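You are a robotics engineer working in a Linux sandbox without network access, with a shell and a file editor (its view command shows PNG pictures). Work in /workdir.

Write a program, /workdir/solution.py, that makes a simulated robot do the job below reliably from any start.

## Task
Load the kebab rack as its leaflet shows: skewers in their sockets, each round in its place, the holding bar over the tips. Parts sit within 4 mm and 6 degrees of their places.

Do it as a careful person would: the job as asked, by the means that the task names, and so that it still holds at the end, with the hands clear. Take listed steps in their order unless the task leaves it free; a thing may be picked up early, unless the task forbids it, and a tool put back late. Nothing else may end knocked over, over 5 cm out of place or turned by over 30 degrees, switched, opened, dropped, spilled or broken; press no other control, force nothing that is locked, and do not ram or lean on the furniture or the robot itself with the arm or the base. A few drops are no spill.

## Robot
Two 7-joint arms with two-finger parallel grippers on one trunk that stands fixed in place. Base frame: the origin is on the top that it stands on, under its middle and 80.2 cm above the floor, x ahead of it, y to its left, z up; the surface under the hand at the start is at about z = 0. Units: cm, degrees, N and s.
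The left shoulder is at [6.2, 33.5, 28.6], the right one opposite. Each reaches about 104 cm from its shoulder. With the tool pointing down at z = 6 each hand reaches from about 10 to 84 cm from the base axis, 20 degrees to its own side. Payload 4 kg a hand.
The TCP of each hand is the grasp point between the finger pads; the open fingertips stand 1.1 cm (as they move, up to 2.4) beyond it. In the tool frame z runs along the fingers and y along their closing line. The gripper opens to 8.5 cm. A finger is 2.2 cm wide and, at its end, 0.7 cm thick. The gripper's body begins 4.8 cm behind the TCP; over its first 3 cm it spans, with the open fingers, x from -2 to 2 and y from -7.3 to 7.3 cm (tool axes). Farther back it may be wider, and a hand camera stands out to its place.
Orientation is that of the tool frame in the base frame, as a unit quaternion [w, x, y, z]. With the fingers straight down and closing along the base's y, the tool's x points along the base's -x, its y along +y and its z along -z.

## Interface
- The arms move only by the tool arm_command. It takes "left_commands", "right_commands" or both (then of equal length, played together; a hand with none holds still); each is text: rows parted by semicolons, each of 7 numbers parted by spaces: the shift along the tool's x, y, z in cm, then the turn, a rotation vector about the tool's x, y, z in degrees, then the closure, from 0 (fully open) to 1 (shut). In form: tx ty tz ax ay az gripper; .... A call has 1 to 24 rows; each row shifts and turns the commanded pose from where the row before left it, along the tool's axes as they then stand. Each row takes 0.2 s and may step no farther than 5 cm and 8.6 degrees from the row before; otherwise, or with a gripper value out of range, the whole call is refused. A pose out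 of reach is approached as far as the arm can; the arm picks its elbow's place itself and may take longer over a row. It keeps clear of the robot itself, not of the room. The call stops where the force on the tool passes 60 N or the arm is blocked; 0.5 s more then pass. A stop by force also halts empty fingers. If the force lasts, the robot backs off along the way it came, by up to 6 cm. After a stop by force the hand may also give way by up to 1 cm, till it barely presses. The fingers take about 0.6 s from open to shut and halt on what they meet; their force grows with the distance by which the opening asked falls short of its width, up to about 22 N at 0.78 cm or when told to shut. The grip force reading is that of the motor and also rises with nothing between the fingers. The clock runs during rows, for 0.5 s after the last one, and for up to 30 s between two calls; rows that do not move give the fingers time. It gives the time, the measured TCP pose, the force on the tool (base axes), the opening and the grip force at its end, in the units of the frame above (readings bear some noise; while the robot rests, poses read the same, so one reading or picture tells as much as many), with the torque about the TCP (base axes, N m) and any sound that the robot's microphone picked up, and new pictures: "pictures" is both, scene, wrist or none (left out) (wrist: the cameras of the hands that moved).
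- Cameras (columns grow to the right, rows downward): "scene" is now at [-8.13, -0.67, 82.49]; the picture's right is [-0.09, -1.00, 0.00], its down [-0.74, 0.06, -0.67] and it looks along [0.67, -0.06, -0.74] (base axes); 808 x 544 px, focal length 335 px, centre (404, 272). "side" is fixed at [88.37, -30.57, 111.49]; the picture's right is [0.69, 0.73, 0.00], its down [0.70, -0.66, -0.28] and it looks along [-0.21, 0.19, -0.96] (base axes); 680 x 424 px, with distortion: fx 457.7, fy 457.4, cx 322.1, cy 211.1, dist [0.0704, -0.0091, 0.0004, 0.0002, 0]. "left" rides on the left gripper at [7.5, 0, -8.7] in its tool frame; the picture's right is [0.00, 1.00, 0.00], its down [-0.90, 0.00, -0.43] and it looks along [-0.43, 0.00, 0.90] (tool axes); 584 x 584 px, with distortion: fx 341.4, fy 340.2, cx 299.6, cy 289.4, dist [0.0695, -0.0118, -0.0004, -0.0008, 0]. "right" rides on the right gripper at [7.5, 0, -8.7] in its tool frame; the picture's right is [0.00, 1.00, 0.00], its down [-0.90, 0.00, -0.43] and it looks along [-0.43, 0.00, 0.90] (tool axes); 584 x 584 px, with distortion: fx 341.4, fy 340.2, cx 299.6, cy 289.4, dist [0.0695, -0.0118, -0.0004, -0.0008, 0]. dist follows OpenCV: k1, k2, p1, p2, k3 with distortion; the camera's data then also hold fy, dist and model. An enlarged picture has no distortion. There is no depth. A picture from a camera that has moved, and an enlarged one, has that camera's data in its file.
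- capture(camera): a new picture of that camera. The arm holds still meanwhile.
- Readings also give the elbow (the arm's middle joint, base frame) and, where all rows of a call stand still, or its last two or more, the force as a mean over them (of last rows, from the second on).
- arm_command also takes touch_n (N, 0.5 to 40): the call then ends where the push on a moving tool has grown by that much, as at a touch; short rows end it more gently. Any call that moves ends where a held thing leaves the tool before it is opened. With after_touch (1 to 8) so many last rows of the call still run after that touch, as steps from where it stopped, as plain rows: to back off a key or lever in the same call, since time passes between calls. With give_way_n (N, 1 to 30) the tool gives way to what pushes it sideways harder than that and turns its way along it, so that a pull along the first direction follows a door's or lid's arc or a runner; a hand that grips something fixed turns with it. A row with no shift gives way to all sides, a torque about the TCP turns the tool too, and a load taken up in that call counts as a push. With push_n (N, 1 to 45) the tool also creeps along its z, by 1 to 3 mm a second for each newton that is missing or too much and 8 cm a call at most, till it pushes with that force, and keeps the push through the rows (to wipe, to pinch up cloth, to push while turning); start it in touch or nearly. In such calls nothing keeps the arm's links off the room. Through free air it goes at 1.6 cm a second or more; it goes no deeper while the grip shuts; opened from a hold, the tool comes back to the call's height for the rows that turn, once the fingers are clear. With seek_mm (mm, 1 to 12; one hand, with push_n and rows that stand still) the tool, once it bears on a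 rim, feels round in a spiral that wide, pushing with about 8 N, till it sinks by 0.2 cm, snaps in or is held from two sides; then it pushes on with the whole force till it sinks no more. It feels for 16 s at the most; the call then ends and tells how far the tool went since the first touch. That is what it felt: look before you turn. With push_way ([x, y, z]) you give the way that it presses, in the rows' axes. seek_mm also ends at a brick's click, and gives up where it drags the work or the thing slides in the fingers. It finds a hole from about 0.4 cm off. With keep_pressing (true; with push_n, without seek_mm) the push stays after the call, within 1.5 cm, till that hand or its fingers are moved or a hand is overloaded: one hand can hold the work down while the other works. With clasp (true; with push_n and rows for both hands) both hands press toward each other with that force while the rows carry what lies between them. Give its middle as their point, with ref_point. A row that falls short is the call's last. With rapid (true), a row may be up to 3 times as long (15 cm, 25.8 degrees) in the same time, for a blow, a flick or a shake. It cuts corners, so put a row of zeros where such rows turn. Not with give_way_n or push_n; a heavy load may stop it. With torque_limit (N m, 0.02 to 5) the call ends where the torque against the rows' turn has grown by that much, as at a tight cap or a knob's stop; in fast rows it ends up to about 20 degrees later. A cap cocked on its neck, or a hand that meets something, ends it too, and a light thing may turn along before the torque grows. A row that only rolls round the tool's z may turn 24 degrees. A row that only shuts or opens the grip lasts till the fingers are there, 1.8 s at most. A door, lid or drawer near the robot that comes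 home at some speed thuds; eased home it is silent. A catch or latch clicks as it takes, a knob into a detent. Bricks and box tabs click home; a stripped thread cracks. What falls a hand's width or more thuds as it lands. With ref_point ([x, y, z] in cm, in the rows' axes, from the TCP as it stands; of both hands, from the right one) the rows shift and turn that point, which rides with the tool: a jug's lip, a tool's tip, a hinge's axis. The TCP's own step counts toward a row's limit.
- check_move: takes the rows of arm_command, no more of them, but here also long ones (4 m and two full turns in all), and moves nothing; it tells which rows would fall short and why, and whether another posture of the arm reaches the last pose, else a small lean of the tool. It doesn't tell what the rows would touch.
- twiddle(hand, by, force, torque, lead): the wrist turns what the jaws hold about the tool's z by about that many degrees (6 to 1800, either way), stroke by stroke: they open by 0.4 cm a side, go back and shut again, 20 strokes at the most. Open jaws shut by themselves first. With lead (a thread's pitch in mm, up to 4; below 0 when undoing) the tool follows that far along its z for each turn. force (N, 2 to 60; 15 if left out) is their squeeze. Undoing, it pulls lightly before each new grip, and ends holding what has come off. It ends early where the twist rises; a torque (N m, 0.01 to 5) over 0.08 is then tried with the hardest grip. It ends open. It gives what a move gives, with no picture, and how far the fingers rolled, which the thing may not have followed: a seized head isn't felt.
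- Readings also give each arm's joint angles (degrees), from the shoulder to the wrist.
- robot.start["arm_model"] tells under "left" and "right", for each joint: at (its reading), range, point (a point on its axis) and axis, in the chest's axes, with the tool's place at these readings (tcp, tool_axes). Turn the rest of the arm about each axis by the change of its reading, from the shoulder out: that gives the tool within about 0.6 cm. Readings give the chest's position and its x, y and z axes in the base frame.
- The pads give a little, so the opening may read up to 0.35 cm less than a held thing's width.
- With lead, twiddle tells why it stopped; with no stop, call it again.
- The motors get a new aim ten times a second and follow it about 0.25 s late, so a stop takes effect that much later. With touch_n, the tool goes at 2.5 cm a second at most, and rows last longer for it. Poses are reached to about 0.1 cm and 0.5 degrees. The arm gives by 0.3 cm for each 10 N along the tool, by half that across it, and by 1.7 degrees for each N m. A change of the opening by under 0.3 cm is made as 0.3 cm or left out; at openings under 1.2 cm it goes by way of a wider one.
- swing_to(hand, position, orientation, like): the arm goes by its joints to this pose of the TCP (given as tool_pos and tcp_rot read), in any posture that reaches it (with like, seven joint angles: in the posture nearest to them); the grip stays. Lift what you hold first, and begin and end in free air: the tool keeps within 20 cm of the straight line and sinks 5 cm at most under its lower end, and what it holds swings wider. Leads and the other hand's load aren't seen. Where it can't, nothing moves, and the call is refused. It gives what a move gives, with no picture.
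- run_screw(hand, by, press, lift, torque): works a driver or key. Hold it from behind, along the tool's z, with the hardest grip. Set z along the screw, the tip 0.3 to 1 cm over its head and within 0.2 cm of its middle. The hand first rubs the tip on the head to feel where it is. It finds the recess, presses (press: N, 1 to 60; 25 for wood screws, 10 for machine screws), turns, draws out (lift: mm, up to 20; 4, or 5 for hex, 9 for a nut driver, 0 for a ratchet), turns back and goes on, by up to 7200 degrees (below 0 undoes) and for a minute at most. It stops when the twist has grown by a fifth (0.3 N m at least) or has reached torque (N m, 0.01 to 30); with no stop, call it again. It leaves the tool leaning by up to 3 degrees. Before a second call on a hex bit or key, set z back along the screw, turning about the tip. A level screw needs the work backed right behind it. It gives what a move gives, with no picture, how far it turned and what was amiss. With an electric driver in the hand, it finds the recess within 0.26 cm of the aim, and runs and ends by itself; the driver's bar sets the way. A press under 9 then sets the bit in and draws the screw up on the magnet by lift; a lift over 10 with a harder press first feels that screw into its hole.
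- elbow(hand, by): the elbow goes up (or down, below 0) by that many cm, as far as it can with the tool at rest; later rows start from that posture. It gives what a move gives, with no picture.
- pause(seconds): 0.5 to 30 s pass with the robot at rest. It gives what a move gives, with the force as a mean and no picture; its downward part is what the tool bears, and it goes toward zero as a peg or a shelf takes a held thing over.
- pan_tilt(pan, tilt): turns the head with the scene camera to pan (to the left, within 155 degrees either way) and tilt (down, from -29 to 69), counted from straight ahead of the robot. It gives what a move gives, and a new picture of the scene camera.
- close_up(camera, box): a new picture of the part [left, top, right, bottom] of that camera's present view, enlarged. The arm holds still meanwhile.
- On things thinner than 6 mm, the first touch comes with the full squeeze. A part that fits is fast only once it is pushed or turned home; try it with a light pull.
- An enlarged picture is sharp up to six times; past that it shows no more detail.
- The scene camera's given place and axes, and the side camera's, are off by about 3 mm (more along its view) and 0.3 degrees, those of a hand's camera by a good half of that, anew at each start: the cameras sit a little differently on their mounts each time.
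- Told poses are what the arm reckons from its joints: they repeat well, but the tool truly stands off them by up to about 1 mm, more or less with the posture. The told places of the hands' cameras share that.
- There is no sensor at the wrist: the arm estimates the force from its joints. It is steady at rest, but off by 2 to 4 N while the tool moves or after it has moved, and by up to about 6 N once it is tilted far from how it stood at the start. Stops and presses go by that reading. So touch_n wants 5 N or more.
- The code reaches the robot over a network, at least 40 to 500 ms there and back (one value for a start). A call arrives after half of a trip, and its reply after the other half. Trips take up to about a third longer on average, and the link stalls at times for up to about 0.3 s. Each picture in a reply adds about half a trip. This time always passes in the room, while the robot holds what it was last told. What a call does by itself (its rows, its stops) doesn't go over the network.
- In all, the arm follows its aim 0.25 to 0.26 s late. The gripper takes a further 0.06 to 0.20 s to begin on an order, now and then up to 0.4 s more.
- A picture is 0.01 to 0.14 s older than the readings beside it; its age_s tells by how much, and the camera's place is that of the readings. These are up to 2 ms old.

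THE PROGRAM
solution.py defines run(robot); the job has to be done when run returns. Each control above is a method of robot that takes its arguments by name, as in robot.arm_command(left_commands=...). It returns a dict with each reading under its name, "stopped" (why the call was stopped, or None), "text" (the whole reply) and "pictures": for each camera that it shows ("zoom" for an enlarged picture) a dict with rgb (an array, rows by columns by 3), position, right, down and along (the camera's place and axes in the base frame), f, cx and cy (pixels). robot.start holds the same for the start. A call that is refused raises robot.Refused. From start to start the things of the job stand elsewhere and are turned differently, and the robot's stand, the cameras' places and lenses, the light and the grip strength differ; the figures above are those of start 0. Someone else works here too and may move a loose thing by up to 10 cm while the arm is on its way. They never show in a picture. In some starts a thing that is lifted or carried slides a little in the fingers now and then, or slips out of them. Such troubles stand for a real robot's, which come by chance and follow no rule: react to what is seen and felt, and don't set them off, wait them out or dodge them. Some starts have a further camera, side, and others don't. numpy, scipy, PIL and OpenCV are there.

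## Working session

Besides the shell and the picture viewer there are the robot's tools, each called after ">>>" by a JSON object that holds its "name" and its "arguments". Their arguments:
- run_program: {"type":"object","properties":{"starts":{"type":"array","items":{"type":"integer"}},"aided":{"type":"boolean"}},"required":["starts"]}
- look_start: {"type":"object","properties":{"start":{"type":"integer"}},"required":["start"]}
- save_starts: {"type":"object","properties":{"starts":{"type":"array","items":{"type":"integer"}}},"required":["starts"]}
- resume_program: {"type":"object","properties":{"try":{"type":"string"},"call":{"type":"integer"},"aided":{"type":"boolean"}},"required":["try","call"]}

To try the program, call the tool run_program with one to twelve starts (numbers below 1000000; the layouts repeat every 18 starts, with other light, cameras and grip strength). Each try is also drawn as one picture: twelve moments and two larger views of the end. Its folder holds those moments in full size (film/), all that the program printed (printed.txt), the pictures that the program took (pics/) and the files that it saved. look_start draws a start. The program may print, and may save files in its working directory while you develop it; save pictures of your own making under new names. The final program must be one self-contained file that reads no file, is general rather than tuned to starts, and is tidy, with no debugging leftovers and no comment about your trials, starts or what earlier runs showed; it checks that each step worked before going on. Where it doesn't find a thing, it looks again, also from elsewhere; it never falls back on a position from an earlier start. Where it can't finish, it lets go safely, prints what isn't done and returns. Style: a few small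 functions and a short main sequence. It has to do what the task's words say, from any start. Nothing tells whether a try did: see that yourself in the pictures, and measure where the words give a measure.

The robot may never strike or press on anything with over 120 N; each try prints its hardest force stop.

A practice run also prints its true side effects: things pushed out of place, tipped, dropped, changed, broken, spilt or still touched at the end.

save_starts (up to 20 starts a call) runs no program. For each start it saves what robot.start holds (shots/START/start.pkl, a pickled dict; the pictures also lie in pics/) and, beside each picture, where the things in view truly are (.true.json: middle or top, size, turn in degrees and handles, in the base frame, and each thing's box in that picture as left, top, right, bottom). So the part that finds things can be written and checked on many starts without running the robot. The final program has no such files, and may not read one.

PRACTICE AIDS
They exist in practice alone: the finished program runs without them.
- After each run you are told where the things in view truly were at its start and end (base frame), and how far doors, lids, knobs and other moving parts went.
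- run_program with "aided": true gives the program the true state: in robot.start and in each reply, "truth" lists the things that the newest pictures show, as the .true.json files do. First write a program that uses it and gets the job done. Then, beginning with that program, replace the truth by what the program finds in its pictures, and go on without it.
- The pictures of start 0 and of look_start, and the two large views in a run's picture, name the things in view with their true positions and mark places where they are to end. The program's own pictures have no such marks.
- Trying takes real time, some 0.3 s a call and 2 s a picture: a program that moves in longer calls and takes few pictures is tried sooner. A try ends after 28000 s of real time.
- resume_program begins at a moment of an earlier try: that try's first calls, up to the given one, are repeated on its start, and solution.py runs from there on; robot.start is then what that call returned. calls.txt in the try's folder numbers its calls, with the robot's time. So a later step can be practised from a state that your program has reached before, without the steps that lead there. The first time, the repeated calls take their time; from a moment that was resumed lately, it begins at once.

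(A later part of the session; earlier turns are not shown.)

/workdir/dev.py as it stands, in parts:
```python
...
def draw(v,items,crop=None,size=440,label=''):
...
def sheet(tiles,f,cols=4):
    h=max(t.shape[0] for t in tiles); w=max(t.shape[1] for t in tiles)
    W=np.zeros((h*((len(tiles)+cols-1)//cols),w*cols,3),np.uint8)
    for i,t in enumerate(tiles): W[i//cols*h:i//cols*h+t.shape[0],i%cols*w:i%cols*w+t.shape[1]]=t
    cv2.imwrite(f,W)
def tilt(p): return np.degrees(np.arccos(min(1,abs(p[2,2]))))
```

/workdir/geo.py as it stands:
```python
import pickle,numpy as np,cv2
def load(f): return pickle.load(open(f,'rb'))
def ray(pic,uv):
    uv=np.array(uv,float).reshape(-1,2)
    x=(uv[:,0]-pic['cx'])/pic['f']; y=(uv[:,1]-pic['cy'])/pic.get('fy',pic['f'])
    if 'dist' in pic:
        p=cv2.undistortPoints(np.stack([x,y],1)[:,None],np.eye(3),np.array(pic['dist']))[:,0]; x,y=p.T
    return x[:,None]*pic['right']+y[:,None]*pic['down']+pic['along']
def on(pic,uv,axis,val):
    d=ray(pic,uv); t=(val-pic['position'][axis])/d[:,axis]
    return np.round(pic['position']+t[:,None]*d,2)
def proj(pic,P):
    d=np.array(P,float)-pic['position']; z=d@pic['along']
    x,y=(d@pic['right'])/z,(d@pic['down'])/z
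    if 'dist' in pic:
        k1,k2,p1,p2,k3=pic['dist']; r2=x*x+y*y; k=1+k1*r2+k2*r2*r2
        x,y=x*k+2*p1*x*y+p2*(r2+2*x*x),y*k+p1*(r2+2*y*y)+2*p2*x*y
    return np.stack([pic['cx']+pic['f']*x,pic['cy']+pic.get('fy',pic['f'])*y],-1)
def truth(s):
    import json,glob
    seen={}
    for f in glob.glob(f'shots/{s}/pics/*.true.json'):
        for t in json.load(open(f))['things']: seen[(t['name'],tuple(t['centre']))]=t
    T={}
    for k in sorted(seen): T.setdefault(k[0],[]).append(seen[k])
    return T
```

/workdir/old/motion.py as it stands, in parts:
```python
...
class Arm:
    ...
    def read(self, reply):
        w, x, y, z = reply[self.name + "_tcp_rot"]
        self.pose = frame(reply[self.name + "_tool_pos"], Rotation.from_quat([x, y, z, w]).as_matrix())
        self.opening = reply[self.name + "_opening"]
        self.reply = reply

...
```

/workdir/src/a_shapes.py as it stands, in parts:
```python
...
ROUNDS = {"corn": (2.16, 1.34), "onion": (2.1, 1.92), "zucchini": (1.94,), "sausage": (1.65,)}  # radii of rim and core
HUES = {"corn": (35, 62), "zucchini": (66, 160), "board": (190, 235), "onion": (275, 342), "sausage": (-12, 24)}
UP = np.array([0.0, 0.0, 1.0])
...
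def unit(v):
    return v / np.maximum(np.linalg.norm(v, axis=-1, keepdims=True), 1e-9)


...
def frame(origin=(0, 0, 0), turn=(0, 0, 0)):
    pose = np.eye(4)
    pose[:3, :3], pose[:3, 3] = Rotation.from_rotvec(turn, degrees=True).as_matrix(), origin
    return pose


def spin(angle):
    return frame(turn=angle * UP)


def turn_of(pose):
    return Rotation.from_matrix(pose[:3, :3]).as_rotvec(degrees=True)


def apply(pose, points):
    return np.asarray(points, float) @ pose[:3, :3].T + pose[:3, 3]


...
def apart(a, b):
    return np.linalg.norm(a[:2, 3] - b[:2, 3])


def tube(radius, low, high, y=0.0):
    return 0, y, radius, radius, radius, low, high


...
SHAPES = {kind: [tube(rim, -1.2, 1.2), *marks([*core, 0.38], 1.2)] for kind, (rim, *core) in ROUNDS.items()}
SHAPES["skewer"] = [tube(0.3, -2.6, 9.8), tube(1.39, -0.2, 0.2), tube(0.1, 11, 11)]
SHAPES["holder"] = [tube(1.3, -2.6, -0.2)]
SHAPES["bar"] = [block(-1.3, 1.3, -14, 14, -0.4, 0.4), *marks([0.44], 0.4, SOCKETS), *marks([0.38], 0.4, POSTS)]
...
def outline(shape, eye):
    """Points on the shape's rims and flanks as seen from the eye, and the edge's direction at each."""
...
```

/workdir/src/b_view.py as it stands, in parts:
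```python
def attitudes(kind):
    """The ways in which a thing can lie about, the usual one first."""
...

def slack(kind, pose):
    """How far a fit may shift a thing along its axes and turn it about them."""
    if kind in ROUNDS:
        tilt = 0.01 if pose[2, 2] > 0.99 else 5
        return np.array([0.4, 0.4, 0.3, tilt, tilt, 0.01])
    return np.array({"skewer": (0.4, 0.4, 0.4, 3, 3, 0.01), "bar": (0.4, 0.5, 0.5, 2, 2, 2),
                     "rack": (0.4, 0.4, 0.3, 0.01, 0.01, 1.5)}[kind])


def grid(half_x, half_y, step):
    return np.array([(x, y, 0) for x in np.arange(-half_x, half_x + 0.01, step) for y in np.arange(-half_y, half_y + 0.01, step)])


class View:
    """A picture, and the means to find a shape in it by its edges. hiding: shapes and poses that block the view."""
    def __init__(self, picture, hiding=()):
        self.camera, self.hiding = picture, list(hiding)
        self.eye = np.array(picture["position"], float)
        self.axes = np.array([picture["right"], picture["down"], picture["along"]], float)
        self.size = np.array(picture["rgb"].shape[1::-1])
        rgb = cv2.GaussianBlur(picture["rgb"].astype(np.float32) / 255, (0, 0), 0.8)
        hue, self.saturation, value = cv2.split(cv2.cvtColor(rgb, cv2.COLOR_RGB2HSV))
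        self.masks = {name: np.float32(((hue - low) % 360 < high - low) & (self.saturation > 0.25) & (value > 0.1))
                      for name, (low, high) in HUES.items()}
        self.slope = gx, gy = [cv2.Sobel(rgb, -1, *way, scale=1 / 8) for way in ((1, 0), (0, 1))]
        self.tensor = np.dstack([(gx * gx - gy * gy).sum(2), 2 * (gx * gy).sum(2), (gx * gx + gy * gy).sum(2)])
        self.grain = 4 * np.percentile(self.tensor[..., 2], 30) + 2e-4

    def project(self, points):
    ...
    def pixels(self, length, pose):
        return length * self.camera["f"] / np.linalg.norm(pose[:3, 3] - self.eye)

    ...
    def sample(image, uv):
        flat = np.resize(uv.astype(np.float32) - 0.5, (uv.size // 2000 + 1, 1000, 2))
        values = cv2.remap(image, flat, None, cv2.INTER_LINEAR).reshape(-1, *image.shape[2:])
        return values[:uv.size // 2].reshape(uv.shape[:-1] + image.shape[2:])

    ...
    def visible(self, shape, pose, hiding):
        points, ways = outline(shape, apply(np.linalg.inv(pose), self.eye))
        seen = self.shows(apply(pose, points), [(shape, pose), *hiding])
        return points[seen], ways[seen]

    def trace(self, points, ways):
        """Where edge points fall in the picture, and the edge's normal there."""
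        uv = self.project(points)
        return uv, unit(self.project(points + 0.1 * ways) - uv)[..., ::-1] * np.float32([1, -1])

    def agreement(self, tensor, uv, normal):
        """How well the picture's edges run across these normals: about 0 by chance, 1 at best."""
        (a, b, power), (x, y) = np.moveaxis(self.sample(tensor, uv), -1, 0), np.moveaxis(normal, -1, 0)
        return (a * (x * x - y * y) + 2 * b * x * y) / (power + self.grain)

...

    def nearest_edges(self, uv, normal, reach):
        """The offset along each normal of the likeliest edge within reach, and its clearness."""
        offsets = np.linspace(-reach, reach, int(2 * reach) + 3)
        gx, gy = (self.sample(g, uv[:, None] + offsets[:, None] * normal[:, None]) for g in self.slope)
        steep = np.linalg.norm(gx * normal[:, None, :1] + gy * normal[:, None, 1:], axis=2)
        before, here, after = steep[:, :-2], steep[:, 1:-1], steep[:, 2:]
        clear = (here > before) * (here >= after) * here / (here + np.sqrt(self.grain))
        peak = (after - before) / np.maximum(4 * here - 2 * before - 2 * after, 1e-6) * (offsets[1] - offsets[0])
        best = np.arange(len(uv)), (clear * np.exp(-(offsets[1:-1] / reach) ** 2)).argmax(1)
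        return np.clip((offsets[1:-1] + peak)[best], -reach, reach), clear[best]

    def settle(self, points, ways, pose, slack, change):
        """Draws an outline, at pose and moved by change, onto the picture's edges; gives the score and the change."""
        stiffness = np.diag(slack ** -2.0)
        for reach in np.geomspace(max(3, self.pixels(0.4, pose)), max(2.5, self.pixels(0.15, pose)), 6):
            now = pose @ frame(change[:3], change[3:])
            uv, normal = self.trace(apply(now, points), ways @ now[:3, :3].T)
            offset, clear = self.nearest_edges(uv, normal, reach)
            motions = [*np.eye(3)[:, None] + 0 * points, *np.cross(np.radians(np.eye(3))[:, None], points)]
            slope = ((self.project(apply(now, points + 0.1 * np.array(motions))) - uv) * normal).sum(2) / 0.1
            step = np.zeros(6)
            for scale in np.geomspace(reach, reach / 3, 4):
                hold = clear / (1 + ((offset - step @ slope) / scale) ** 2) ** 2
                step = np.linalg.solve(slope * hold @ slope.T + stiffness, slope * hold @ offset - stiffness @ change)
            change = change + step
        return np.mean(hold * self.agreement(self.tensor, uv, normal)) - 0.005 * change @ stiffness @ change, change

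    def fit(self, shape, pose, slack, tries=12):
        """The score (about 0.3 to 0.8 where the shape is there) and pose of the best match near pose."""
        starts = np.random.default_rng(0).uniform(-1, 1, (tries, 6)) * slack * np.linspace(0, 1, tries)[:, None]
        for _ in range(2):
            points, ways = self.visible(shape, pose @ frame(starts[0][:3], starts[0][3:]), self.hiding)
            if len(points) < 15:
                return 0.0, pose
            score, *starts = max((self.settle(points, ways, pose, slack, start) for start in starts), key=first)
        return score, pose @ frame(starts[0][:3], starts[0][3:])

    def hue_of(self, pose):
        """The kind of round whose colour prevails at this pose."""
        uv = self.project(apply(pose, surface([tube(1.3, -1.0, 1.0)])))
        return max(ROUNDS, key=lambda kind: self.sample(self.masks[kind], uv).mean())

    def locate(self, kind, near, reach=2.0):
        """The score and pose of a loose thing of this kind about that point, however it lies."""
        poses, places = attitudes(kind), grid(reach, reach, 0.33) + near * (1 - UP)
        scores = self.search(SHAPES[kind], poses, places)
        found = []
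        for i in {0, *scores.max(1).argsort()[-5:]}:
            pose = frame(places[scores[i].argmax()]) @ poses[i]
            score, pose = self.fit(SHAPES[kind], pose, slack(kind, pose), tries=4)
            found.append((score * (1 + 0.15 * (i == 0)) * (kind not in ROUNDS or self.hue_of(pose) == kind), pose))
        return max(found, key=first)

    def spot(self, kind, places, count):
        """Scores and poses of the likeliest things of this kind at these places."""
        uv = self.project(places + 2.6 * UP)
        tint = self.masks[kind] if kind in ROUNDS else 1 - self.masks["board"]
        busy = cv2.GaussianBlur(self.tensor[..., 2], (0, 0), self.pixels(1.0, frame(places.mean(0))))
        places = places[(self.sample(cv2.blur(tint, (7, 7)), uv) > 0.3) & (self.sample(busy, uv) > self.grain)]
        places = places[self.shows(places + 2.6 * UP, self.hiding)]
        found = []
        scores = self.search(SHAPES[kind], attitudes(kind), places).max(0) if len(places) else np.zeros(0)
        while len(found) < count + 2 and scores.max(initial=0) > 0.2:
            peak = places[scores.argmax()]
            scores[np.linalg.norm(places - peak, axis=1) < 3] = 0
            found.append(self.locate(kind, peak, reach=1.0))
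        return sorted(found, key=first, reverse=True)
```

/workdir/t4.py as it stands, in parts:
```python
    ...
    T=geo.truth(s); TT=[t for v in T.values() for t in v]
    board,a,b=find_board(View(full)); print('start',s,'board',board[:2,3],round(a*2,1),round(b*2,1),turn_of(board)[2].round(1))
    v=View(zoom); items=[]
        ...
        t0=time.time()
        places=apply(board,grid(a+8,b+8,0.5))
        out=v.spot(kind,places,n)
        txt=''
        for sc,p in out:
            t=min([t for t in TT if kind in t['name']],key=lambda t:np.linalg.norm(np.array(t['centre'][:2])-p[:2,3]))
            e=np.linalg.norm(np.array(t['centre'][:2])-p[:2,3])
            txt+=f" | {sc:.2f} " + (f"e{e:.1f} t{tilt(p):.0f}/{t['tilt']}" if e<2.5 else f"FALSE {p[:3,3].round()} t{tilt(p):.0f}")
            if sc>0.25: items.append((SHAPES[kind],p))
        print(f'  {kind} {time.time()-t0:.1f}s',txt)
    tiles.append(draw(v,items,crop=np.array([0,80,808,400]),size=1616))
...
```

View /workdir/v/a.png

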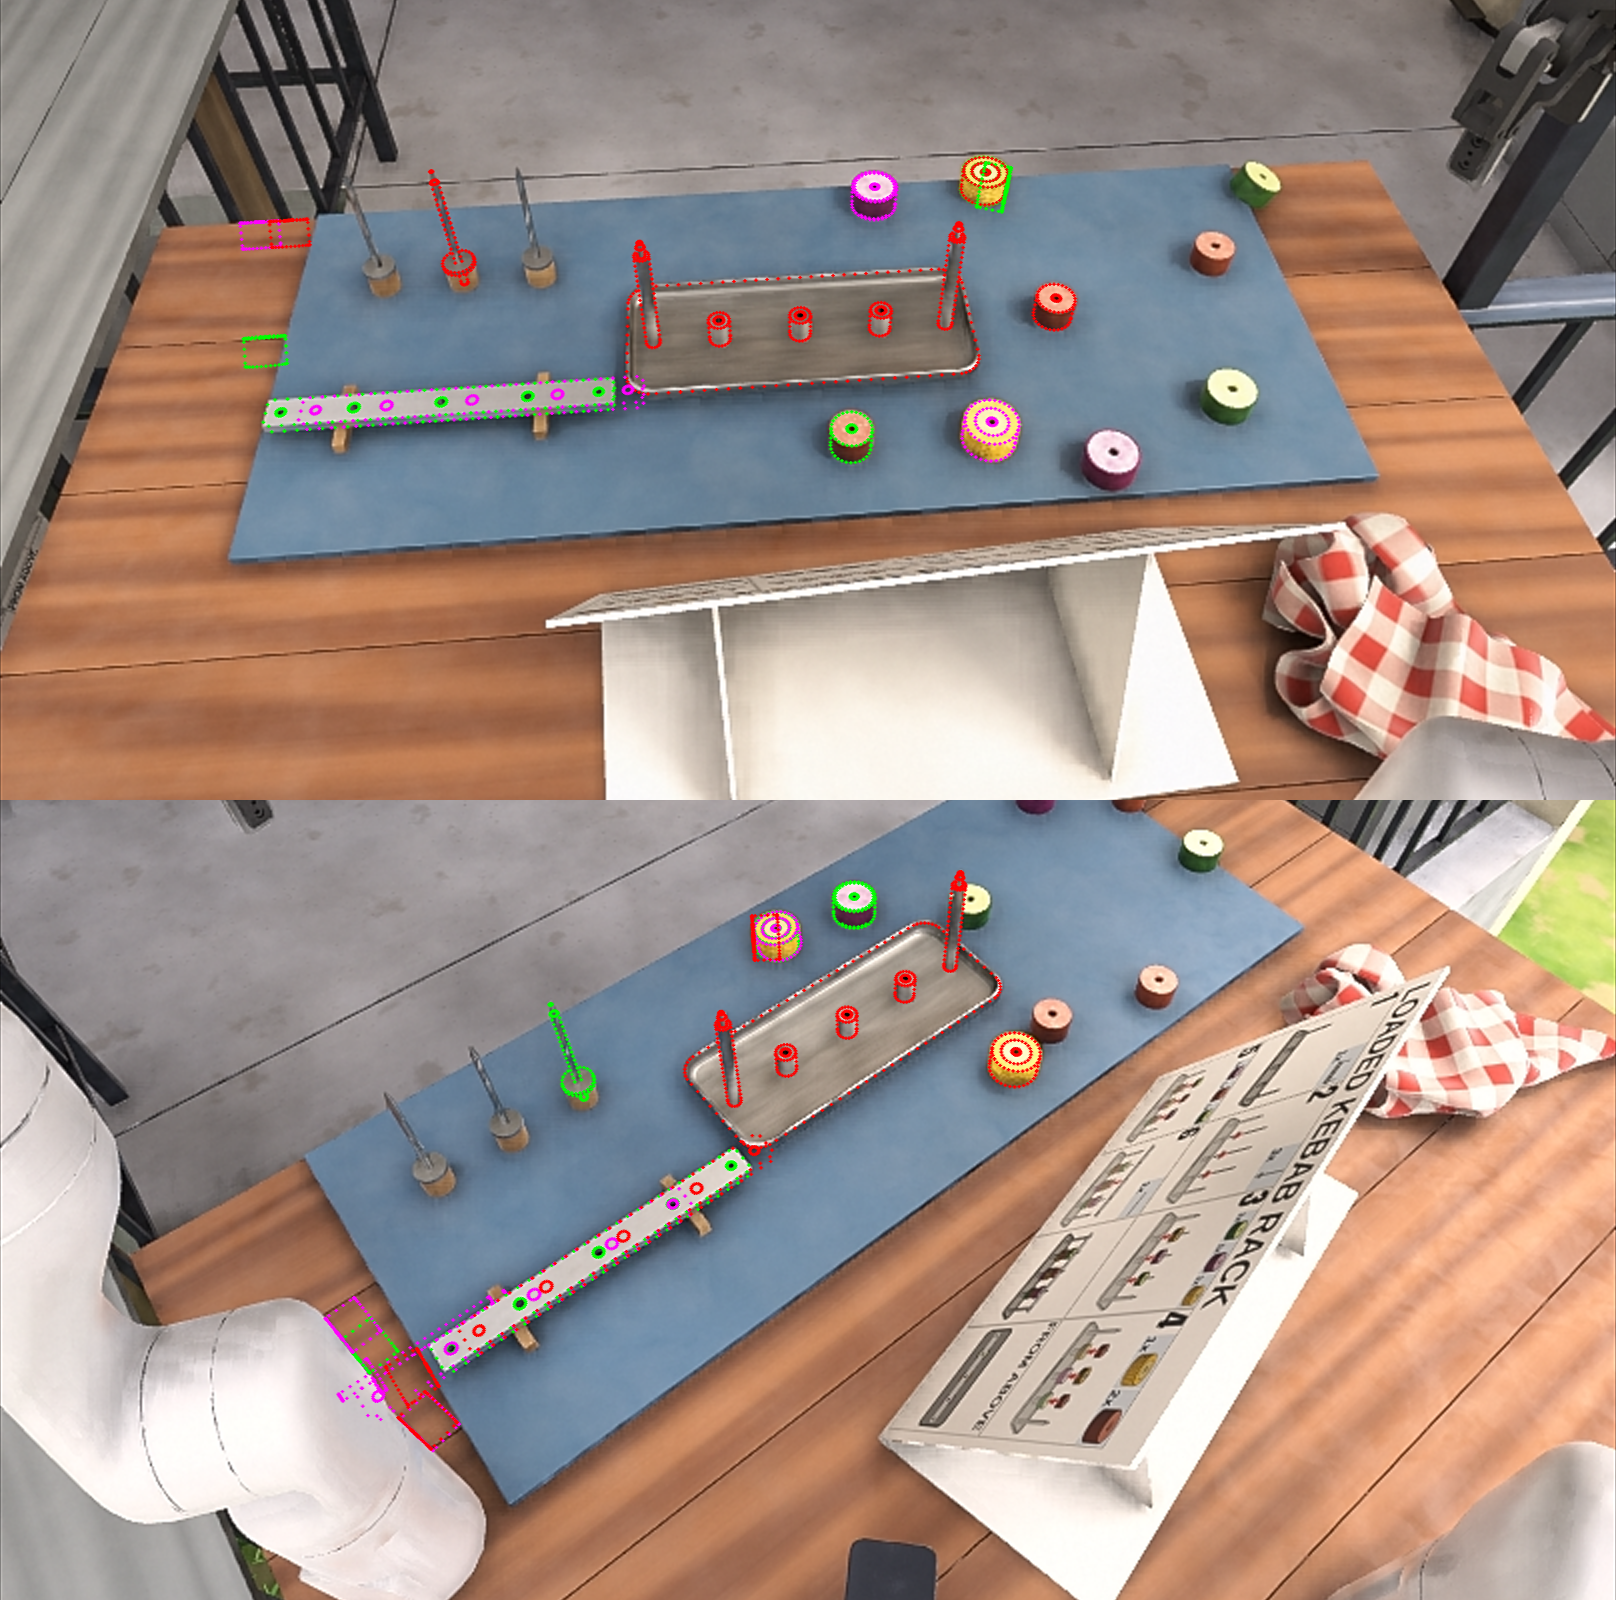

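```bash
cd /workdir && cat > t5.py <<'EOF'
from dev import *
import geo
def hsv(v,P):
    rgb=cv2.GaussianBlur(v.camera['rgb'].astype(np.float32)/255,(0,0),.8)
    c=v.sample(rgb,v.project(np.array(P,float)))
    return cv2.cvtColor(c[None],cv2.COLOR_RGB2HSV)[0]
def rng(a): 
    a=np.array(a); h=a[:,0]; m=np.median(h); h=(h-m+180)%360-180+m
    return 'H%4.0f..%4.0f S%.2f..%.2f V%.2f..%.2f'%(*np.percentile(h,[3,97]),*np.percentile(a[:,1],[3,97]),*np.percentile(a[:,2],[3,97]))
from collections import defaultdict
A=defaultdict(list)
for s in (0,1,2,5,6,8,9,11,12,13,16,17):
    full,zoom=pickle.load(open(f'runs/012_start{s}/scan.pkl','rb')); zoom['rgb']=cv2.imdecode(zoom['rgb'],1); v=View(zoom)
    T=geo.truth(s); R=T['kebab rack'][0]; rack=frame((*R['centre'][:2],0),(0,0,R['yaw']-90))
    b=hsv(v,apply(rack,[(x,y,1) for x in(-15,-12,1,3) for y in range(18,44,2)])); A['board']+=list(b)
    w=hsv(v,apply(rack,[(x,y,0) for x in range(-10,15,2) for y in (49,-50)])); A['wood']+=list(w)
    fl=hsv(v,apply(rack,[(x,y,0) for x in (24,27) for y in range(-30,30,4)])); A['floor']+=list(fl)
    A['tray']+=list(hsv(v,apply(rack,[(x,y,1.6) for x in (-3,3) for y in (-10,-3.5,3.5,10)])))
    print(s,'board',np.median(b,0),'floor',np.median(fl,0),'wood',np.median(w,0))
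    for k in ROUNDS:
        for t in T[k+' round']:
            if t['tilt']: continue
            sc,p=v.locate(k,np.array(t['centre']),1.)
            d=unit((v.eye-p[:3,3])*[1,1,0]); r=ROUNDS[k][0]
            A[k+' side']+=list(hsv(v,[p[:3,3]+r*spin(a)[:3,:3]@d+z*UP for a in(-40,0,40) for z in(-.4,.3)]))
            A[k+' top']+=list(hsv(v,[p[:3,3]+1.1*spin(a)[:3,0]+1.2*UP for a in range(0,360,60)]))
for k in sorted(A): print(k.ljust(14),rng(A[k]))
EOF
python t5.py
```

```text
0 board [207.81   0.31   0.6 ] floor [16.08  0.07  0.63] wood [21.91  0.53  0.68]
1 board [211.8    0.4    0.57] floor [231.82   0.06   0.56] wood [19.91  0.45  0.55]
2 board [209.61   0.39   0.59] floor [224.11   0.05   0.54] wood [22.07  0.45  0.61]
5 board [206.36   0.32   0.57] floor [27.47  0.05  0.55] wood [22.66  0.52  0.62]
6 board [208.97   0.38   0.63] floor [228.24   0.04   0.57] wood [21.99  0.47  0.64]
8 board [209.45   0.39   0.58] floor [224.24   0.04   0.57] wood [22.17  0.46  0.6 ]
9 board [208.57   0.38   0.56] floor [222.76   0.04   0.55] wood [22.72  0.47  0.58]
11 board [210.29   0.34   0.6 ] floor [327.28   0.03   0.59] wood [21.45  0.49  0.64]
12 board [208.69   0.26   0.53] floor [19.17  0.13  0.51] wood [20.82  0.55  0.64]
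13 board [208.96   0.32   0.63] floor [347.24   0.04   0.63] wood [21.34  0.48  0.69]
16 board [207.19   0.36   0.55] floor [214.61   0.01   0.51] wood [23.06  0.49  0.59]
17 board [207.53   0.41   0.61] floor [198.57   0.07   0.63] wood [24.41  0.44  0.6 ]
board          H 206.. 212 S0.26..0.41 V0.52..0.67
corn side      H  40..  48 S0.65..0.79 V0.60..0.94
corn top       H  41..  61 S0.20..0.47 V0.85..1.00
floor          H 196.. 389 S0.01..0.13 V0.45..0.69
onion side     H 308.. 334 S0.49..0.64 V0.22..0.42
onion top      H 295.. 351 S0.08..0.22 V0.79..0.99
sausage side   H   5..  14 S0.49..0.70 V0.25..0.47
sausage top    H  13..  22 S0.29..0.49 V0.76..0.99
tray           H  29..  93 S0.02..0.22 V0.39..0.67
wood           H  19..  25 S0.42..0.56 V0.49..0.78
zucchini side  H  95.. 137 S0.35..0.55 V0.19..0.36
zucchini top   H  52..  75 S0.11..0.38 V0.84..1.00
```

```bash
cd /workdir && python - <<'EOF'
s=open('src/a_shapes.py').read()
s=s.replace('''HUES = {"corn": (35, 62), "zucchini": (66, 160), "board": (190, 235), "onion": (275, 342), "sausage": (-12, 24)}''',
'''COLOURS = {"sausage": (-8, 17, 0.3), "wood": (8, 32, 0.3), "corn": (34, 54, 0.45), "zucchini": (58, 160, 0.2),
           "board": (190, 235, 0.16), "onion": (280, 348, 0.15)}  # hue from, hue to, least saturation''')
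open('src/a_shapes.py','w').write(s)
s=open('src/b_view.py').read()
s=s.replace('''        hue, self.saturation, value = cv2.split(cv2.cvtColor(rgb, cv2.COLOR_RGB2HSV))
        self.masks = {name: np.float32(((hue - low) % 360 < high - low) & (self.saturation > 0.25) & (value > 0.1))
                      for name, (low, high) in HUES.items()}
''','''        hue, saturation, value = cv2.split(cv2.cvtColor(rgb, cv2.COLOR_RGB2HSV))
        self.masks = {name: np.float32(((hue - low) % 360 < high - low) & (saturation > least) & (value > 0.08))
                      for name, (low, high, least) in COLOURS.items()}
''')
s=s.replace('''        return np.mean(hold * self.agreement(self.tensor, uv, normal)) - 0.005 * change @ stiffness @ change, change
''','''        matched = normal.T * (hold * self.agreement(self.tensor, uv, normal)) @ normal
        shares = np.linalg.eigvals(np.linalg.solve(normal.T @ normal + 0.5 * np.eye(2), matched)).real
        return (2 * shares.min() + shares.mean()) / 3 - 0.005 * change @ stiffness @ change, change
''')
s=s.replace('''            found.append((score * (1 + 0.15 * (i == 0)) * (kind not in ROUNDS or self.hue_of(pose) == kind), pose))''','''            found.append((score * (1 + 0.15 * (i == 0)), pose))''')
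s=s.replace('''        return sorted(found, key=first, reverse=True)''','''        return [(score, pose) for score, pose in found if kind not in ROUNDS or self.hue_of(pose) == kind]''')
s=s.replace("uv) > 0.3) & (self","uv) > 0.2) & (self")
open('src/b_view.py','w').write(s)
s=open('t4.py').read()
s=s.replace("        for sc,p in out:\n","        kept=[]\n        for sc,p in sorted(out,key=first,reverse=True):\n            if any(apart(p,q)<3 for q in kept): continue\n            kept.append(p)\n")
s=s.replace('''FALSE {p[:3,3].round()} t{tilt(p):.0f}''','''F{p[:2,3].round()}t{tilt(p):.0f}''').replace("e<2.5","e<1.5")
open('t4.py','w').write(s)
EOF
python t4.py 0 13 12 1 | cut -c1-170
```

```text
start 0 board [58.39 -6.49] 89.2 36.7 89.6
  rack 12.3s  | 0.29 e0.7 t0/0 | 0.07 F[78. 44.]t0 | 0.07 F[86. 44.]t0
  bar 8.4s  | 0.55 e0.7 t1/0 | 0.06 F[77.  5.]t1 | 0.04 F[34. -8.]t1
  skewer 8.1s  | 0.19 F[ 75. -28.]t82 | 0.18 F[ 63. -21.]t82 | 0.14 F[78. 39.]t83 | 0.07 F[83. 40.]t3 | 0.04 F[85. 45.]t85
  corn 1.0s  | 0.58 e0.7 t0/0 | 0.57 e0.7 t0/0
  onion 1.0s  | 0.64 e0.6 t0/0 | 0.55 e0.6 t0/0 | 0.15 F[ 41. -27.]t81
  zucchini 0.9s  | 0.72 e0.8 t0/0 | 0.50 e0.7 t22/23
  sausage 1.4s  | 0.72 e0.7 t0/0 | 0.70 e0.7 t0/0 | 0.62 e0.6 t0/0 | 0.20 F[ 31. -45.]t14 | 0.14 F[ 31. -50.]t33
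start 13 board [53.12  8.62] 37.1 89.1 45.0
  rack 11.7s  | 0.30 e0.3 t0/0 | 0.06 F[ 53. -28.]t0 | 0.02 F[ 44. -19.]t0
  bar 8.0s  | 0.52 e0.5 t1/0 | 0.20 F[32. 21.]t2 | 0.19 F[23. 29.]t2
  skewer 8.1s  | 0.24 F[16. 40.]t83 | 0.12 F[11. 33.]t84 | 0.11 F[15. 33.]t82 | 0.06 F[13. 37.]t81
  corn 1.3s  | 0.63 e0.5 t0/0 | 0.59 e0.5 t0/0
  onion 1.3s  | 0.67 e0.3 t0/0 | 0.65 e0.4 t0/0
  zucchini 0.8s  | 0.77 e0.5 t0/0 | 0.47 e0.4 t0/0
  sausage 1.2s  | 0.70 e0.3 t0/0 | 0.65 e0.3 t0/0 | 0.63 e0.3 t0/0 | 0.21 F[ 62. -35.]t0 | 0.07 F[ 51. -26.]t87
start 12 board [54.5 -2.5] 89.0 37.0 90.0
  rack 14.0s  | 0.23 e0.8 t0/0 | 0.04 F[82. 42.]t0
  bar 10.6s  | 0.59 e0.8 t1/0 | 0.09 F[30. -5.]t0 | 0.05 F[ 30. -17.]t3
  skewer 11.7s  | 0.27 e1.0 t1/0 | 0.24 F[60. 11.]t84 | 0.14 F[77. 39.]t78 | 0.11 F[79. 46.]t1 | 0.07 F[74. 49.]t87
  corn 1.5s  | 0.62 e1.3 t0/0 | 0.56 e1.2 t0/0
  onion 1.5s  | 0.61 e1.1 t0/0 | 0.53 e1.1 t0/0
  zucchini 0.8s  | 0.69 e0.9 t0/0 | 0.67 e1.1 t0/0
  sausage 1.5s  | 0.58 e1.1 t0/0 | 0.55 e1.3 t0/0 | 0.45 e1.4 t32/34 | 0.22 F[ 27. -41.]t31 | 0.16 F[ 28. -46.]t32
start 1 board [53.75 -2.  ] 89.0 37.5 90.0
  rack 12.5s  | 0.26 e0.3 t0/0 | 0.05 F[ 29. -46.]t0 | 0.04 F[79. 41.]t0
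  bar 9.6s  | 0.47 e0.3 t1/0 | 0.06 F[48. 33.]t1 | 0.04 F[47. 24.]t2
  skewer 9.3s  | 0.17 F[59. 11.]t84 | 0.11 F[ 26. -46.]t84 | 0.07 F[80. 42.]t0 | 0.07 F[81. 48.]t84 | 0.05 F[73. 50.]t2
  corn 1.3s  | 0.54 e0.3 t0/0 | 0.51 e0.4 t0/0
  onion 1.4s  | 0.58 e0.4 t0/0 | 0.57 e0.4 t0/0
  zucchini 1.4s  | 0.75 e0.5 t0/0 | 0.73 e0.4 t0/0
  sausage 1.7s  | 0.67 e0.7 t0/0 | 0.53 e0.4 t0/0 | 0.44 e0.5 t25/27 | 0.21 F[ 26. -40.]t18
```

```bash
cd /workdir && python - <<'EOF'
s=open('src/a_shapes.py').read()
s=s.replace('''SHAPES["holder"] = [tube(1.3, -2.6, -0.2)]''','''SHAPES["held up"] = [*SHAPES["skewer"], tube(1.3, -2.6, -0.2)]''')
open('src/a_shapes.py','w').write(s)
s=open('src/b_view.py').read()
s=s.replace('''def slack(kind, pose):''','''def resting(kind, pose):
    """The shape of a loose thing, with the holder under a standing skewer."""
    return SHAPES["held up" if kind == "skewer" and pose[2, 2] > 0.9 else kind]


def slack(kind, pose):''')
s=s.replace('''        points, ways = outline(shape, apply(np.linalg.inv(pose), self.eye))
''','''        coarse = [prism for prism in shape if self.pixels(prism[2], pose) > 1.3]
        points, ways = outline(coarse, apply(np.linalg.inv(pose), self.eye))
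''')
i=s.index('    def agreement('); j=s.index('    def nearest_edges(')
s=s[:i]+'''    def agreement(self, tensor, uv, normal, weight=1.0):
        """The share of an outline that edges bear out, counting most the direction in which they do so least."""
        (a, b, power), (x, y) = np.moveaxis(self.sample(tensor, uv), -1, 0), np.moveaxis(normal, -1, 0)
        along = weight * (a * (x * x - y * y) + 2 * b * x * y) / (power + self.grain)
        across = np.swapaxes(normal, -1, -2)
        shares = np.linalg.solve(across @ normal + 0.5 * np.eye(2), across * along[..., None, :] @ normal)
        mean = np.trace(shares, axis1=-1, axis2=-2) / 2
        return mean - 0.7 * np.sqrt(np.maximum(mean ** 2 - np.linalg.det(shares), 0))

    def search(self, kind, poses, places):
        """The agreement of each pose (rows), shifted to each place (columns)."""
        middle = frame(places[np.linalg.norm(places - places.mean(0), axis=1).argmin()])
        tensor = cv2.GaussianBlur(self.tensor, (0, 0), max(1.0, self.pixels(0.22, middle)))
        scores = np.zeros((len(poses), len(places)))
        for row, pose in zip(scores, poses):
            points, ways = self.visible(resting(kind, pose), middle @ pose, ())
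            few = slice(None, None, len(points) // 60 + 1)
            if len(points):
                row[:] = self.agreement(tensor, *self.trace(apply(pose, points[few]) + places[:, None], ways[few] @ pose[:3, :3].T))
        return scores

'''+s[j:]
i=s.index('        matched = normal.T'); j=s.index('    def fit(')
s=s[:i]+'''        return self.agreement(self.tensor, uv, normal, hold) - 0.005 * change @ stiffness @ change, change

'''+s[j:]
s=s.replace("self.search(SHAPES[kind], poses, places)","self.search(kind, poses, places)").replace("self.fit(SHAPES[kind], pose, slack(kind, pose), tries=4)","self.fit(resting(kind, pose), pose, slack(kind, pose), tries=4)")
s=s.replace("def spot(self, kind, places, count):","def spot(self, kind, poses, places, count):").replace("self.search(SHAPES[kind], attitudes(kind), places)","self.search(kind, poses, places)").replace("scores.max(initial=0) > 0.2","scores.max(initial=0) > 0.15")
open('src/b_view.py','w').write(s)
s=open('t4.py').read()
s=s.replace("grid(a+8,b+8,0.5)","grid(a+3,b+3,0.5)").replace("v.spot(kind,places,n)","v.spot(kind,attitudes(kind)[:1 if kind=='skewer' else None],places,n)").replace("e<1.5","e<1.7")
s=s.replace("txt+=f\" | {sc:.2f} \" + (f\"e{e:.1f} t{tilt(p):.0f}/{t['tilt']}\" if e<1.7 else f\"F{p[:2,3].round()}t{tilt(p):.0f}\")","txt+=f\" {sc:.2f}\" + ((f\"(t{tilt(p):.0f}/{t['tilt']})\" if tilt(p)>3 or t['tilt'] else '') if e<1.7 else 'F')")
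s=s.replace("print(f'  {kind} {time.time()-t0:.1f}s',txt)","print(f' |{kind[:4]} {time.time()-t0:.0f}s',txt,end='')").replace("print('start',s,'board',board[:2,3],round(a*2,1),round(b*2,1),turn_of(board)[2].round(1))","print('\\n',s,round(a*2),round(b*2),end='')")
open('t4.py','w').write(s)
EOF
python t4.py 0 1 2 5 6 8 > /tmp/o1 & python t4.py 9 11 12 13 16 17 > /tmp/o2; wait; cat /tmp/o1 /tmp/o2
```

```text
 0 89 37 |rack 11s  0.30 0.04F |bar 8s  0.55 0.11F 0.11F |skew 2s  0.40 0.40 0.36 |corn 1s  0.58 0.56 |onio 1s  0.64 0.55 0.15F |zucc 1s  0.71 0.49(t22/23) 0.11F |saus 1s  0.71 0.69 0.62
 1 89 38 |rack 10s  0.27 0.04F 0.03F |bar 8s  0.47 0.17F 0.10F |skew 2s  0.36(t4/0) 0.32 0.25F 0.20F |corn 1s  0.53 0.51 |onio 2s  0.58 0.57 |zucc 1s  0.75 0.73 |saus 1s  0.66 0.53 0.44(t25/27)
 2 37 88 |rack 11s  0.25 0.03F |bar 7s  0.50 0.15F 0.09F |skew 2s  0.36 0.33 0.31 0.15F 0.14F |corn 1s  0.55 |onio 1s  0.61 0.50(t21/21) |zucc 1s  0.80 0.79 0.29F |saus 1s  0.74 0.71 0.67
 5 89 37 |rack 8s  0.28 0.03F |bar 8s  0.57 0.20F 0.15F |skew 2s  0.35 0.26 0.23F 0.13F |corn 2s  0.66 0.52 |onio 2s  0.65 0.56 |zucc 1s  0.73 0.72 |saus 1s  0.69 0.62 0.60
 6 89 37 |rack 8s  0.24 0.09F |bar 5s  0.48 0.11F 0.07F |skew 1s  0.36 0.30 0.30 0.15F |corn 1s  0.56 0.49(t21/22) |onio 1s  0.59 0.55 |zucc 1s  0.70 0.63 |saus 1s  0.68 0.64 0.61
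 8 89 38 |rack 9s  0.25 0.11F 0.06F |bar 5s  0.49 0.13F |skew 1s  0.37 0.33 0.30F |corn 1s  0.61 0.50 |onio 1s  0.60 0.54 |zucc 1s  0.68 0.63 |saus 1s  0.68 0.63 0.58
 9 37 88 |rack 10s  0.24 0.04F |bar 8s  0.54 0.17F 0.16F |skew 2s  0.40(t3/0) 0.38(t4/0) 0.34(t4/0) 0.17F 0.08F |corn 2s  0.71 0.66 |onio 1s  0.58 0.52(t20/19) |zucc 1s  0.76 0.74 |saus 2s  0.74 0.73 0.72
 11 89 36 |rack 10s  0.29 0.10F |bar 8s  0.59 0.17F 0.09F |skew 2s  0.39(t4/0) 0.39 0.39 0.12F |corn 1s  0.62 0.60 |onio 1s  0.56 0.52 |zucc 1s  0.67 0.64 |saus 1s  0.66 0.65 0.60
 12 89 37 |rack 11s  0.23 0.05F |bar 8s  0.59 0.19F 0.15F |skew 2s  0.37(t4/0) 0.35 0.34(t3/0) 0.19F 0.17F |corn 2s  0.62 0.55 |onio 1s  0.61 0.53 |zucc 1s  0.69 0.67 |saus 1s  0.58 0.55 0.44(t32/34)
 13 37 89 |rack 11s  0.31 0.03F 0.03F |bar 8s  0.52 0.19F 0.12F |skew 2s  0.41 0.35 0.33 0.24F 0.11F |corn 2s  0.62 0.59 |onio 2s  0.66 0.64 |zucc 1s  0.77 0.46 0.24F |saus 1s  0.69 0.65 0.63
 16 88 37 |rack 8s  0.28 0.02F |bar 5s  0.54 0.17F 0.07F |skew 2s  0.38 0.34 0.29 0.18F |corn 1s  0.61 0.59 |onio 1s  0.58 0.46(t23/23) |zucc 1s  0.75 0.71 |saus 1s  0.72 0.69 0.66
 17 89 38 |rack 10s  0.29 0.11F |bar 7s  0.60 0.21F 0.13F |skew 1s  0.35(t3/0) 0.32 0.25F 0.15F |corn 1s  0.62 0.61 |onio 1s  0.53 0.53 |zucc 1s  0.69 0.68 |saus 1s  0.69 0.68 0.67
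```

```bash
cd /workdir && cat > t6.py <<'EOF'
from dev import *
import geo
tiles=[]
for s,kind in ((1,'skewer'),(5,'skewer'),(8,'skewer'),(17,'skewer'),(2,'corn')):
    full,zoom=pickle.load(open(f'runs/012_start{s}/scan.pkl','rb')); zoom['rgb']=cv2.imdecode(zoom['rgb'],1); v=View(zoom)
    items=[]
    for t in [t for k,x in geo.truth(s).items() if kind in k for t in x]:
        pl=grid(1.5,1.5,.5)+np.array(t['centre'])*[1,1,0]
        sc=v.search(kind,attitudes(kind)[:1],pl)[0]
        p=frame(pl[sc.argmax()])@attitudes(kind)[0]
        f,q=v.fit(resting(kind,p),p,slack(kind,p),4)
        uv=v.project(pl[sc.argmax()][None]+2.6*UP)
        tint=v.masks[kind] if kind in ROUNDS else 1-v.masks['board']
        print(s,round(sc.max(),2),round(f,2),v.sample(cv2.blur(tint,(7,7)),uv),v.sample(cv2.GaussianBlur(v.tensor[...,2],(0,0),6),uv)/v.grain, v.hue_of(q)); items.append((resting(kind,p),q))
    tiles.append(draw(v,items,size=560))
sheet(tiles,'v/a.png',3)
EOF
python t6.py
```

```text
1 0.35 0.3 [1.] [7.9] corn
1 0.44 0.31 [1.] [8.22] corn
1 0.44 0.29 [1.] [8.5] corn
5 0.31 0.3 [1.] [8.37] corn
5 0.4 0.23 [1.] [7.25] corn
5 0.26 0.25 [1.] [6.14] corn
8 0.42 0.32 [1.] [6.24] corn
8 0.36 0.29 [1.] [5.73] corn
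8 0.34 0.24 [1.] [5.7] corn
17 0.4 0.26 [1.] [7.58] corn
17 0.41 0.3 [1.] [6.59] corn
17 0.36 0.25 [1.] [9.41] corn
2 0.75 0.56 [0.02] [53.83] zucchini
2 0.74 0.48 [0.06] [50.38] corn
```

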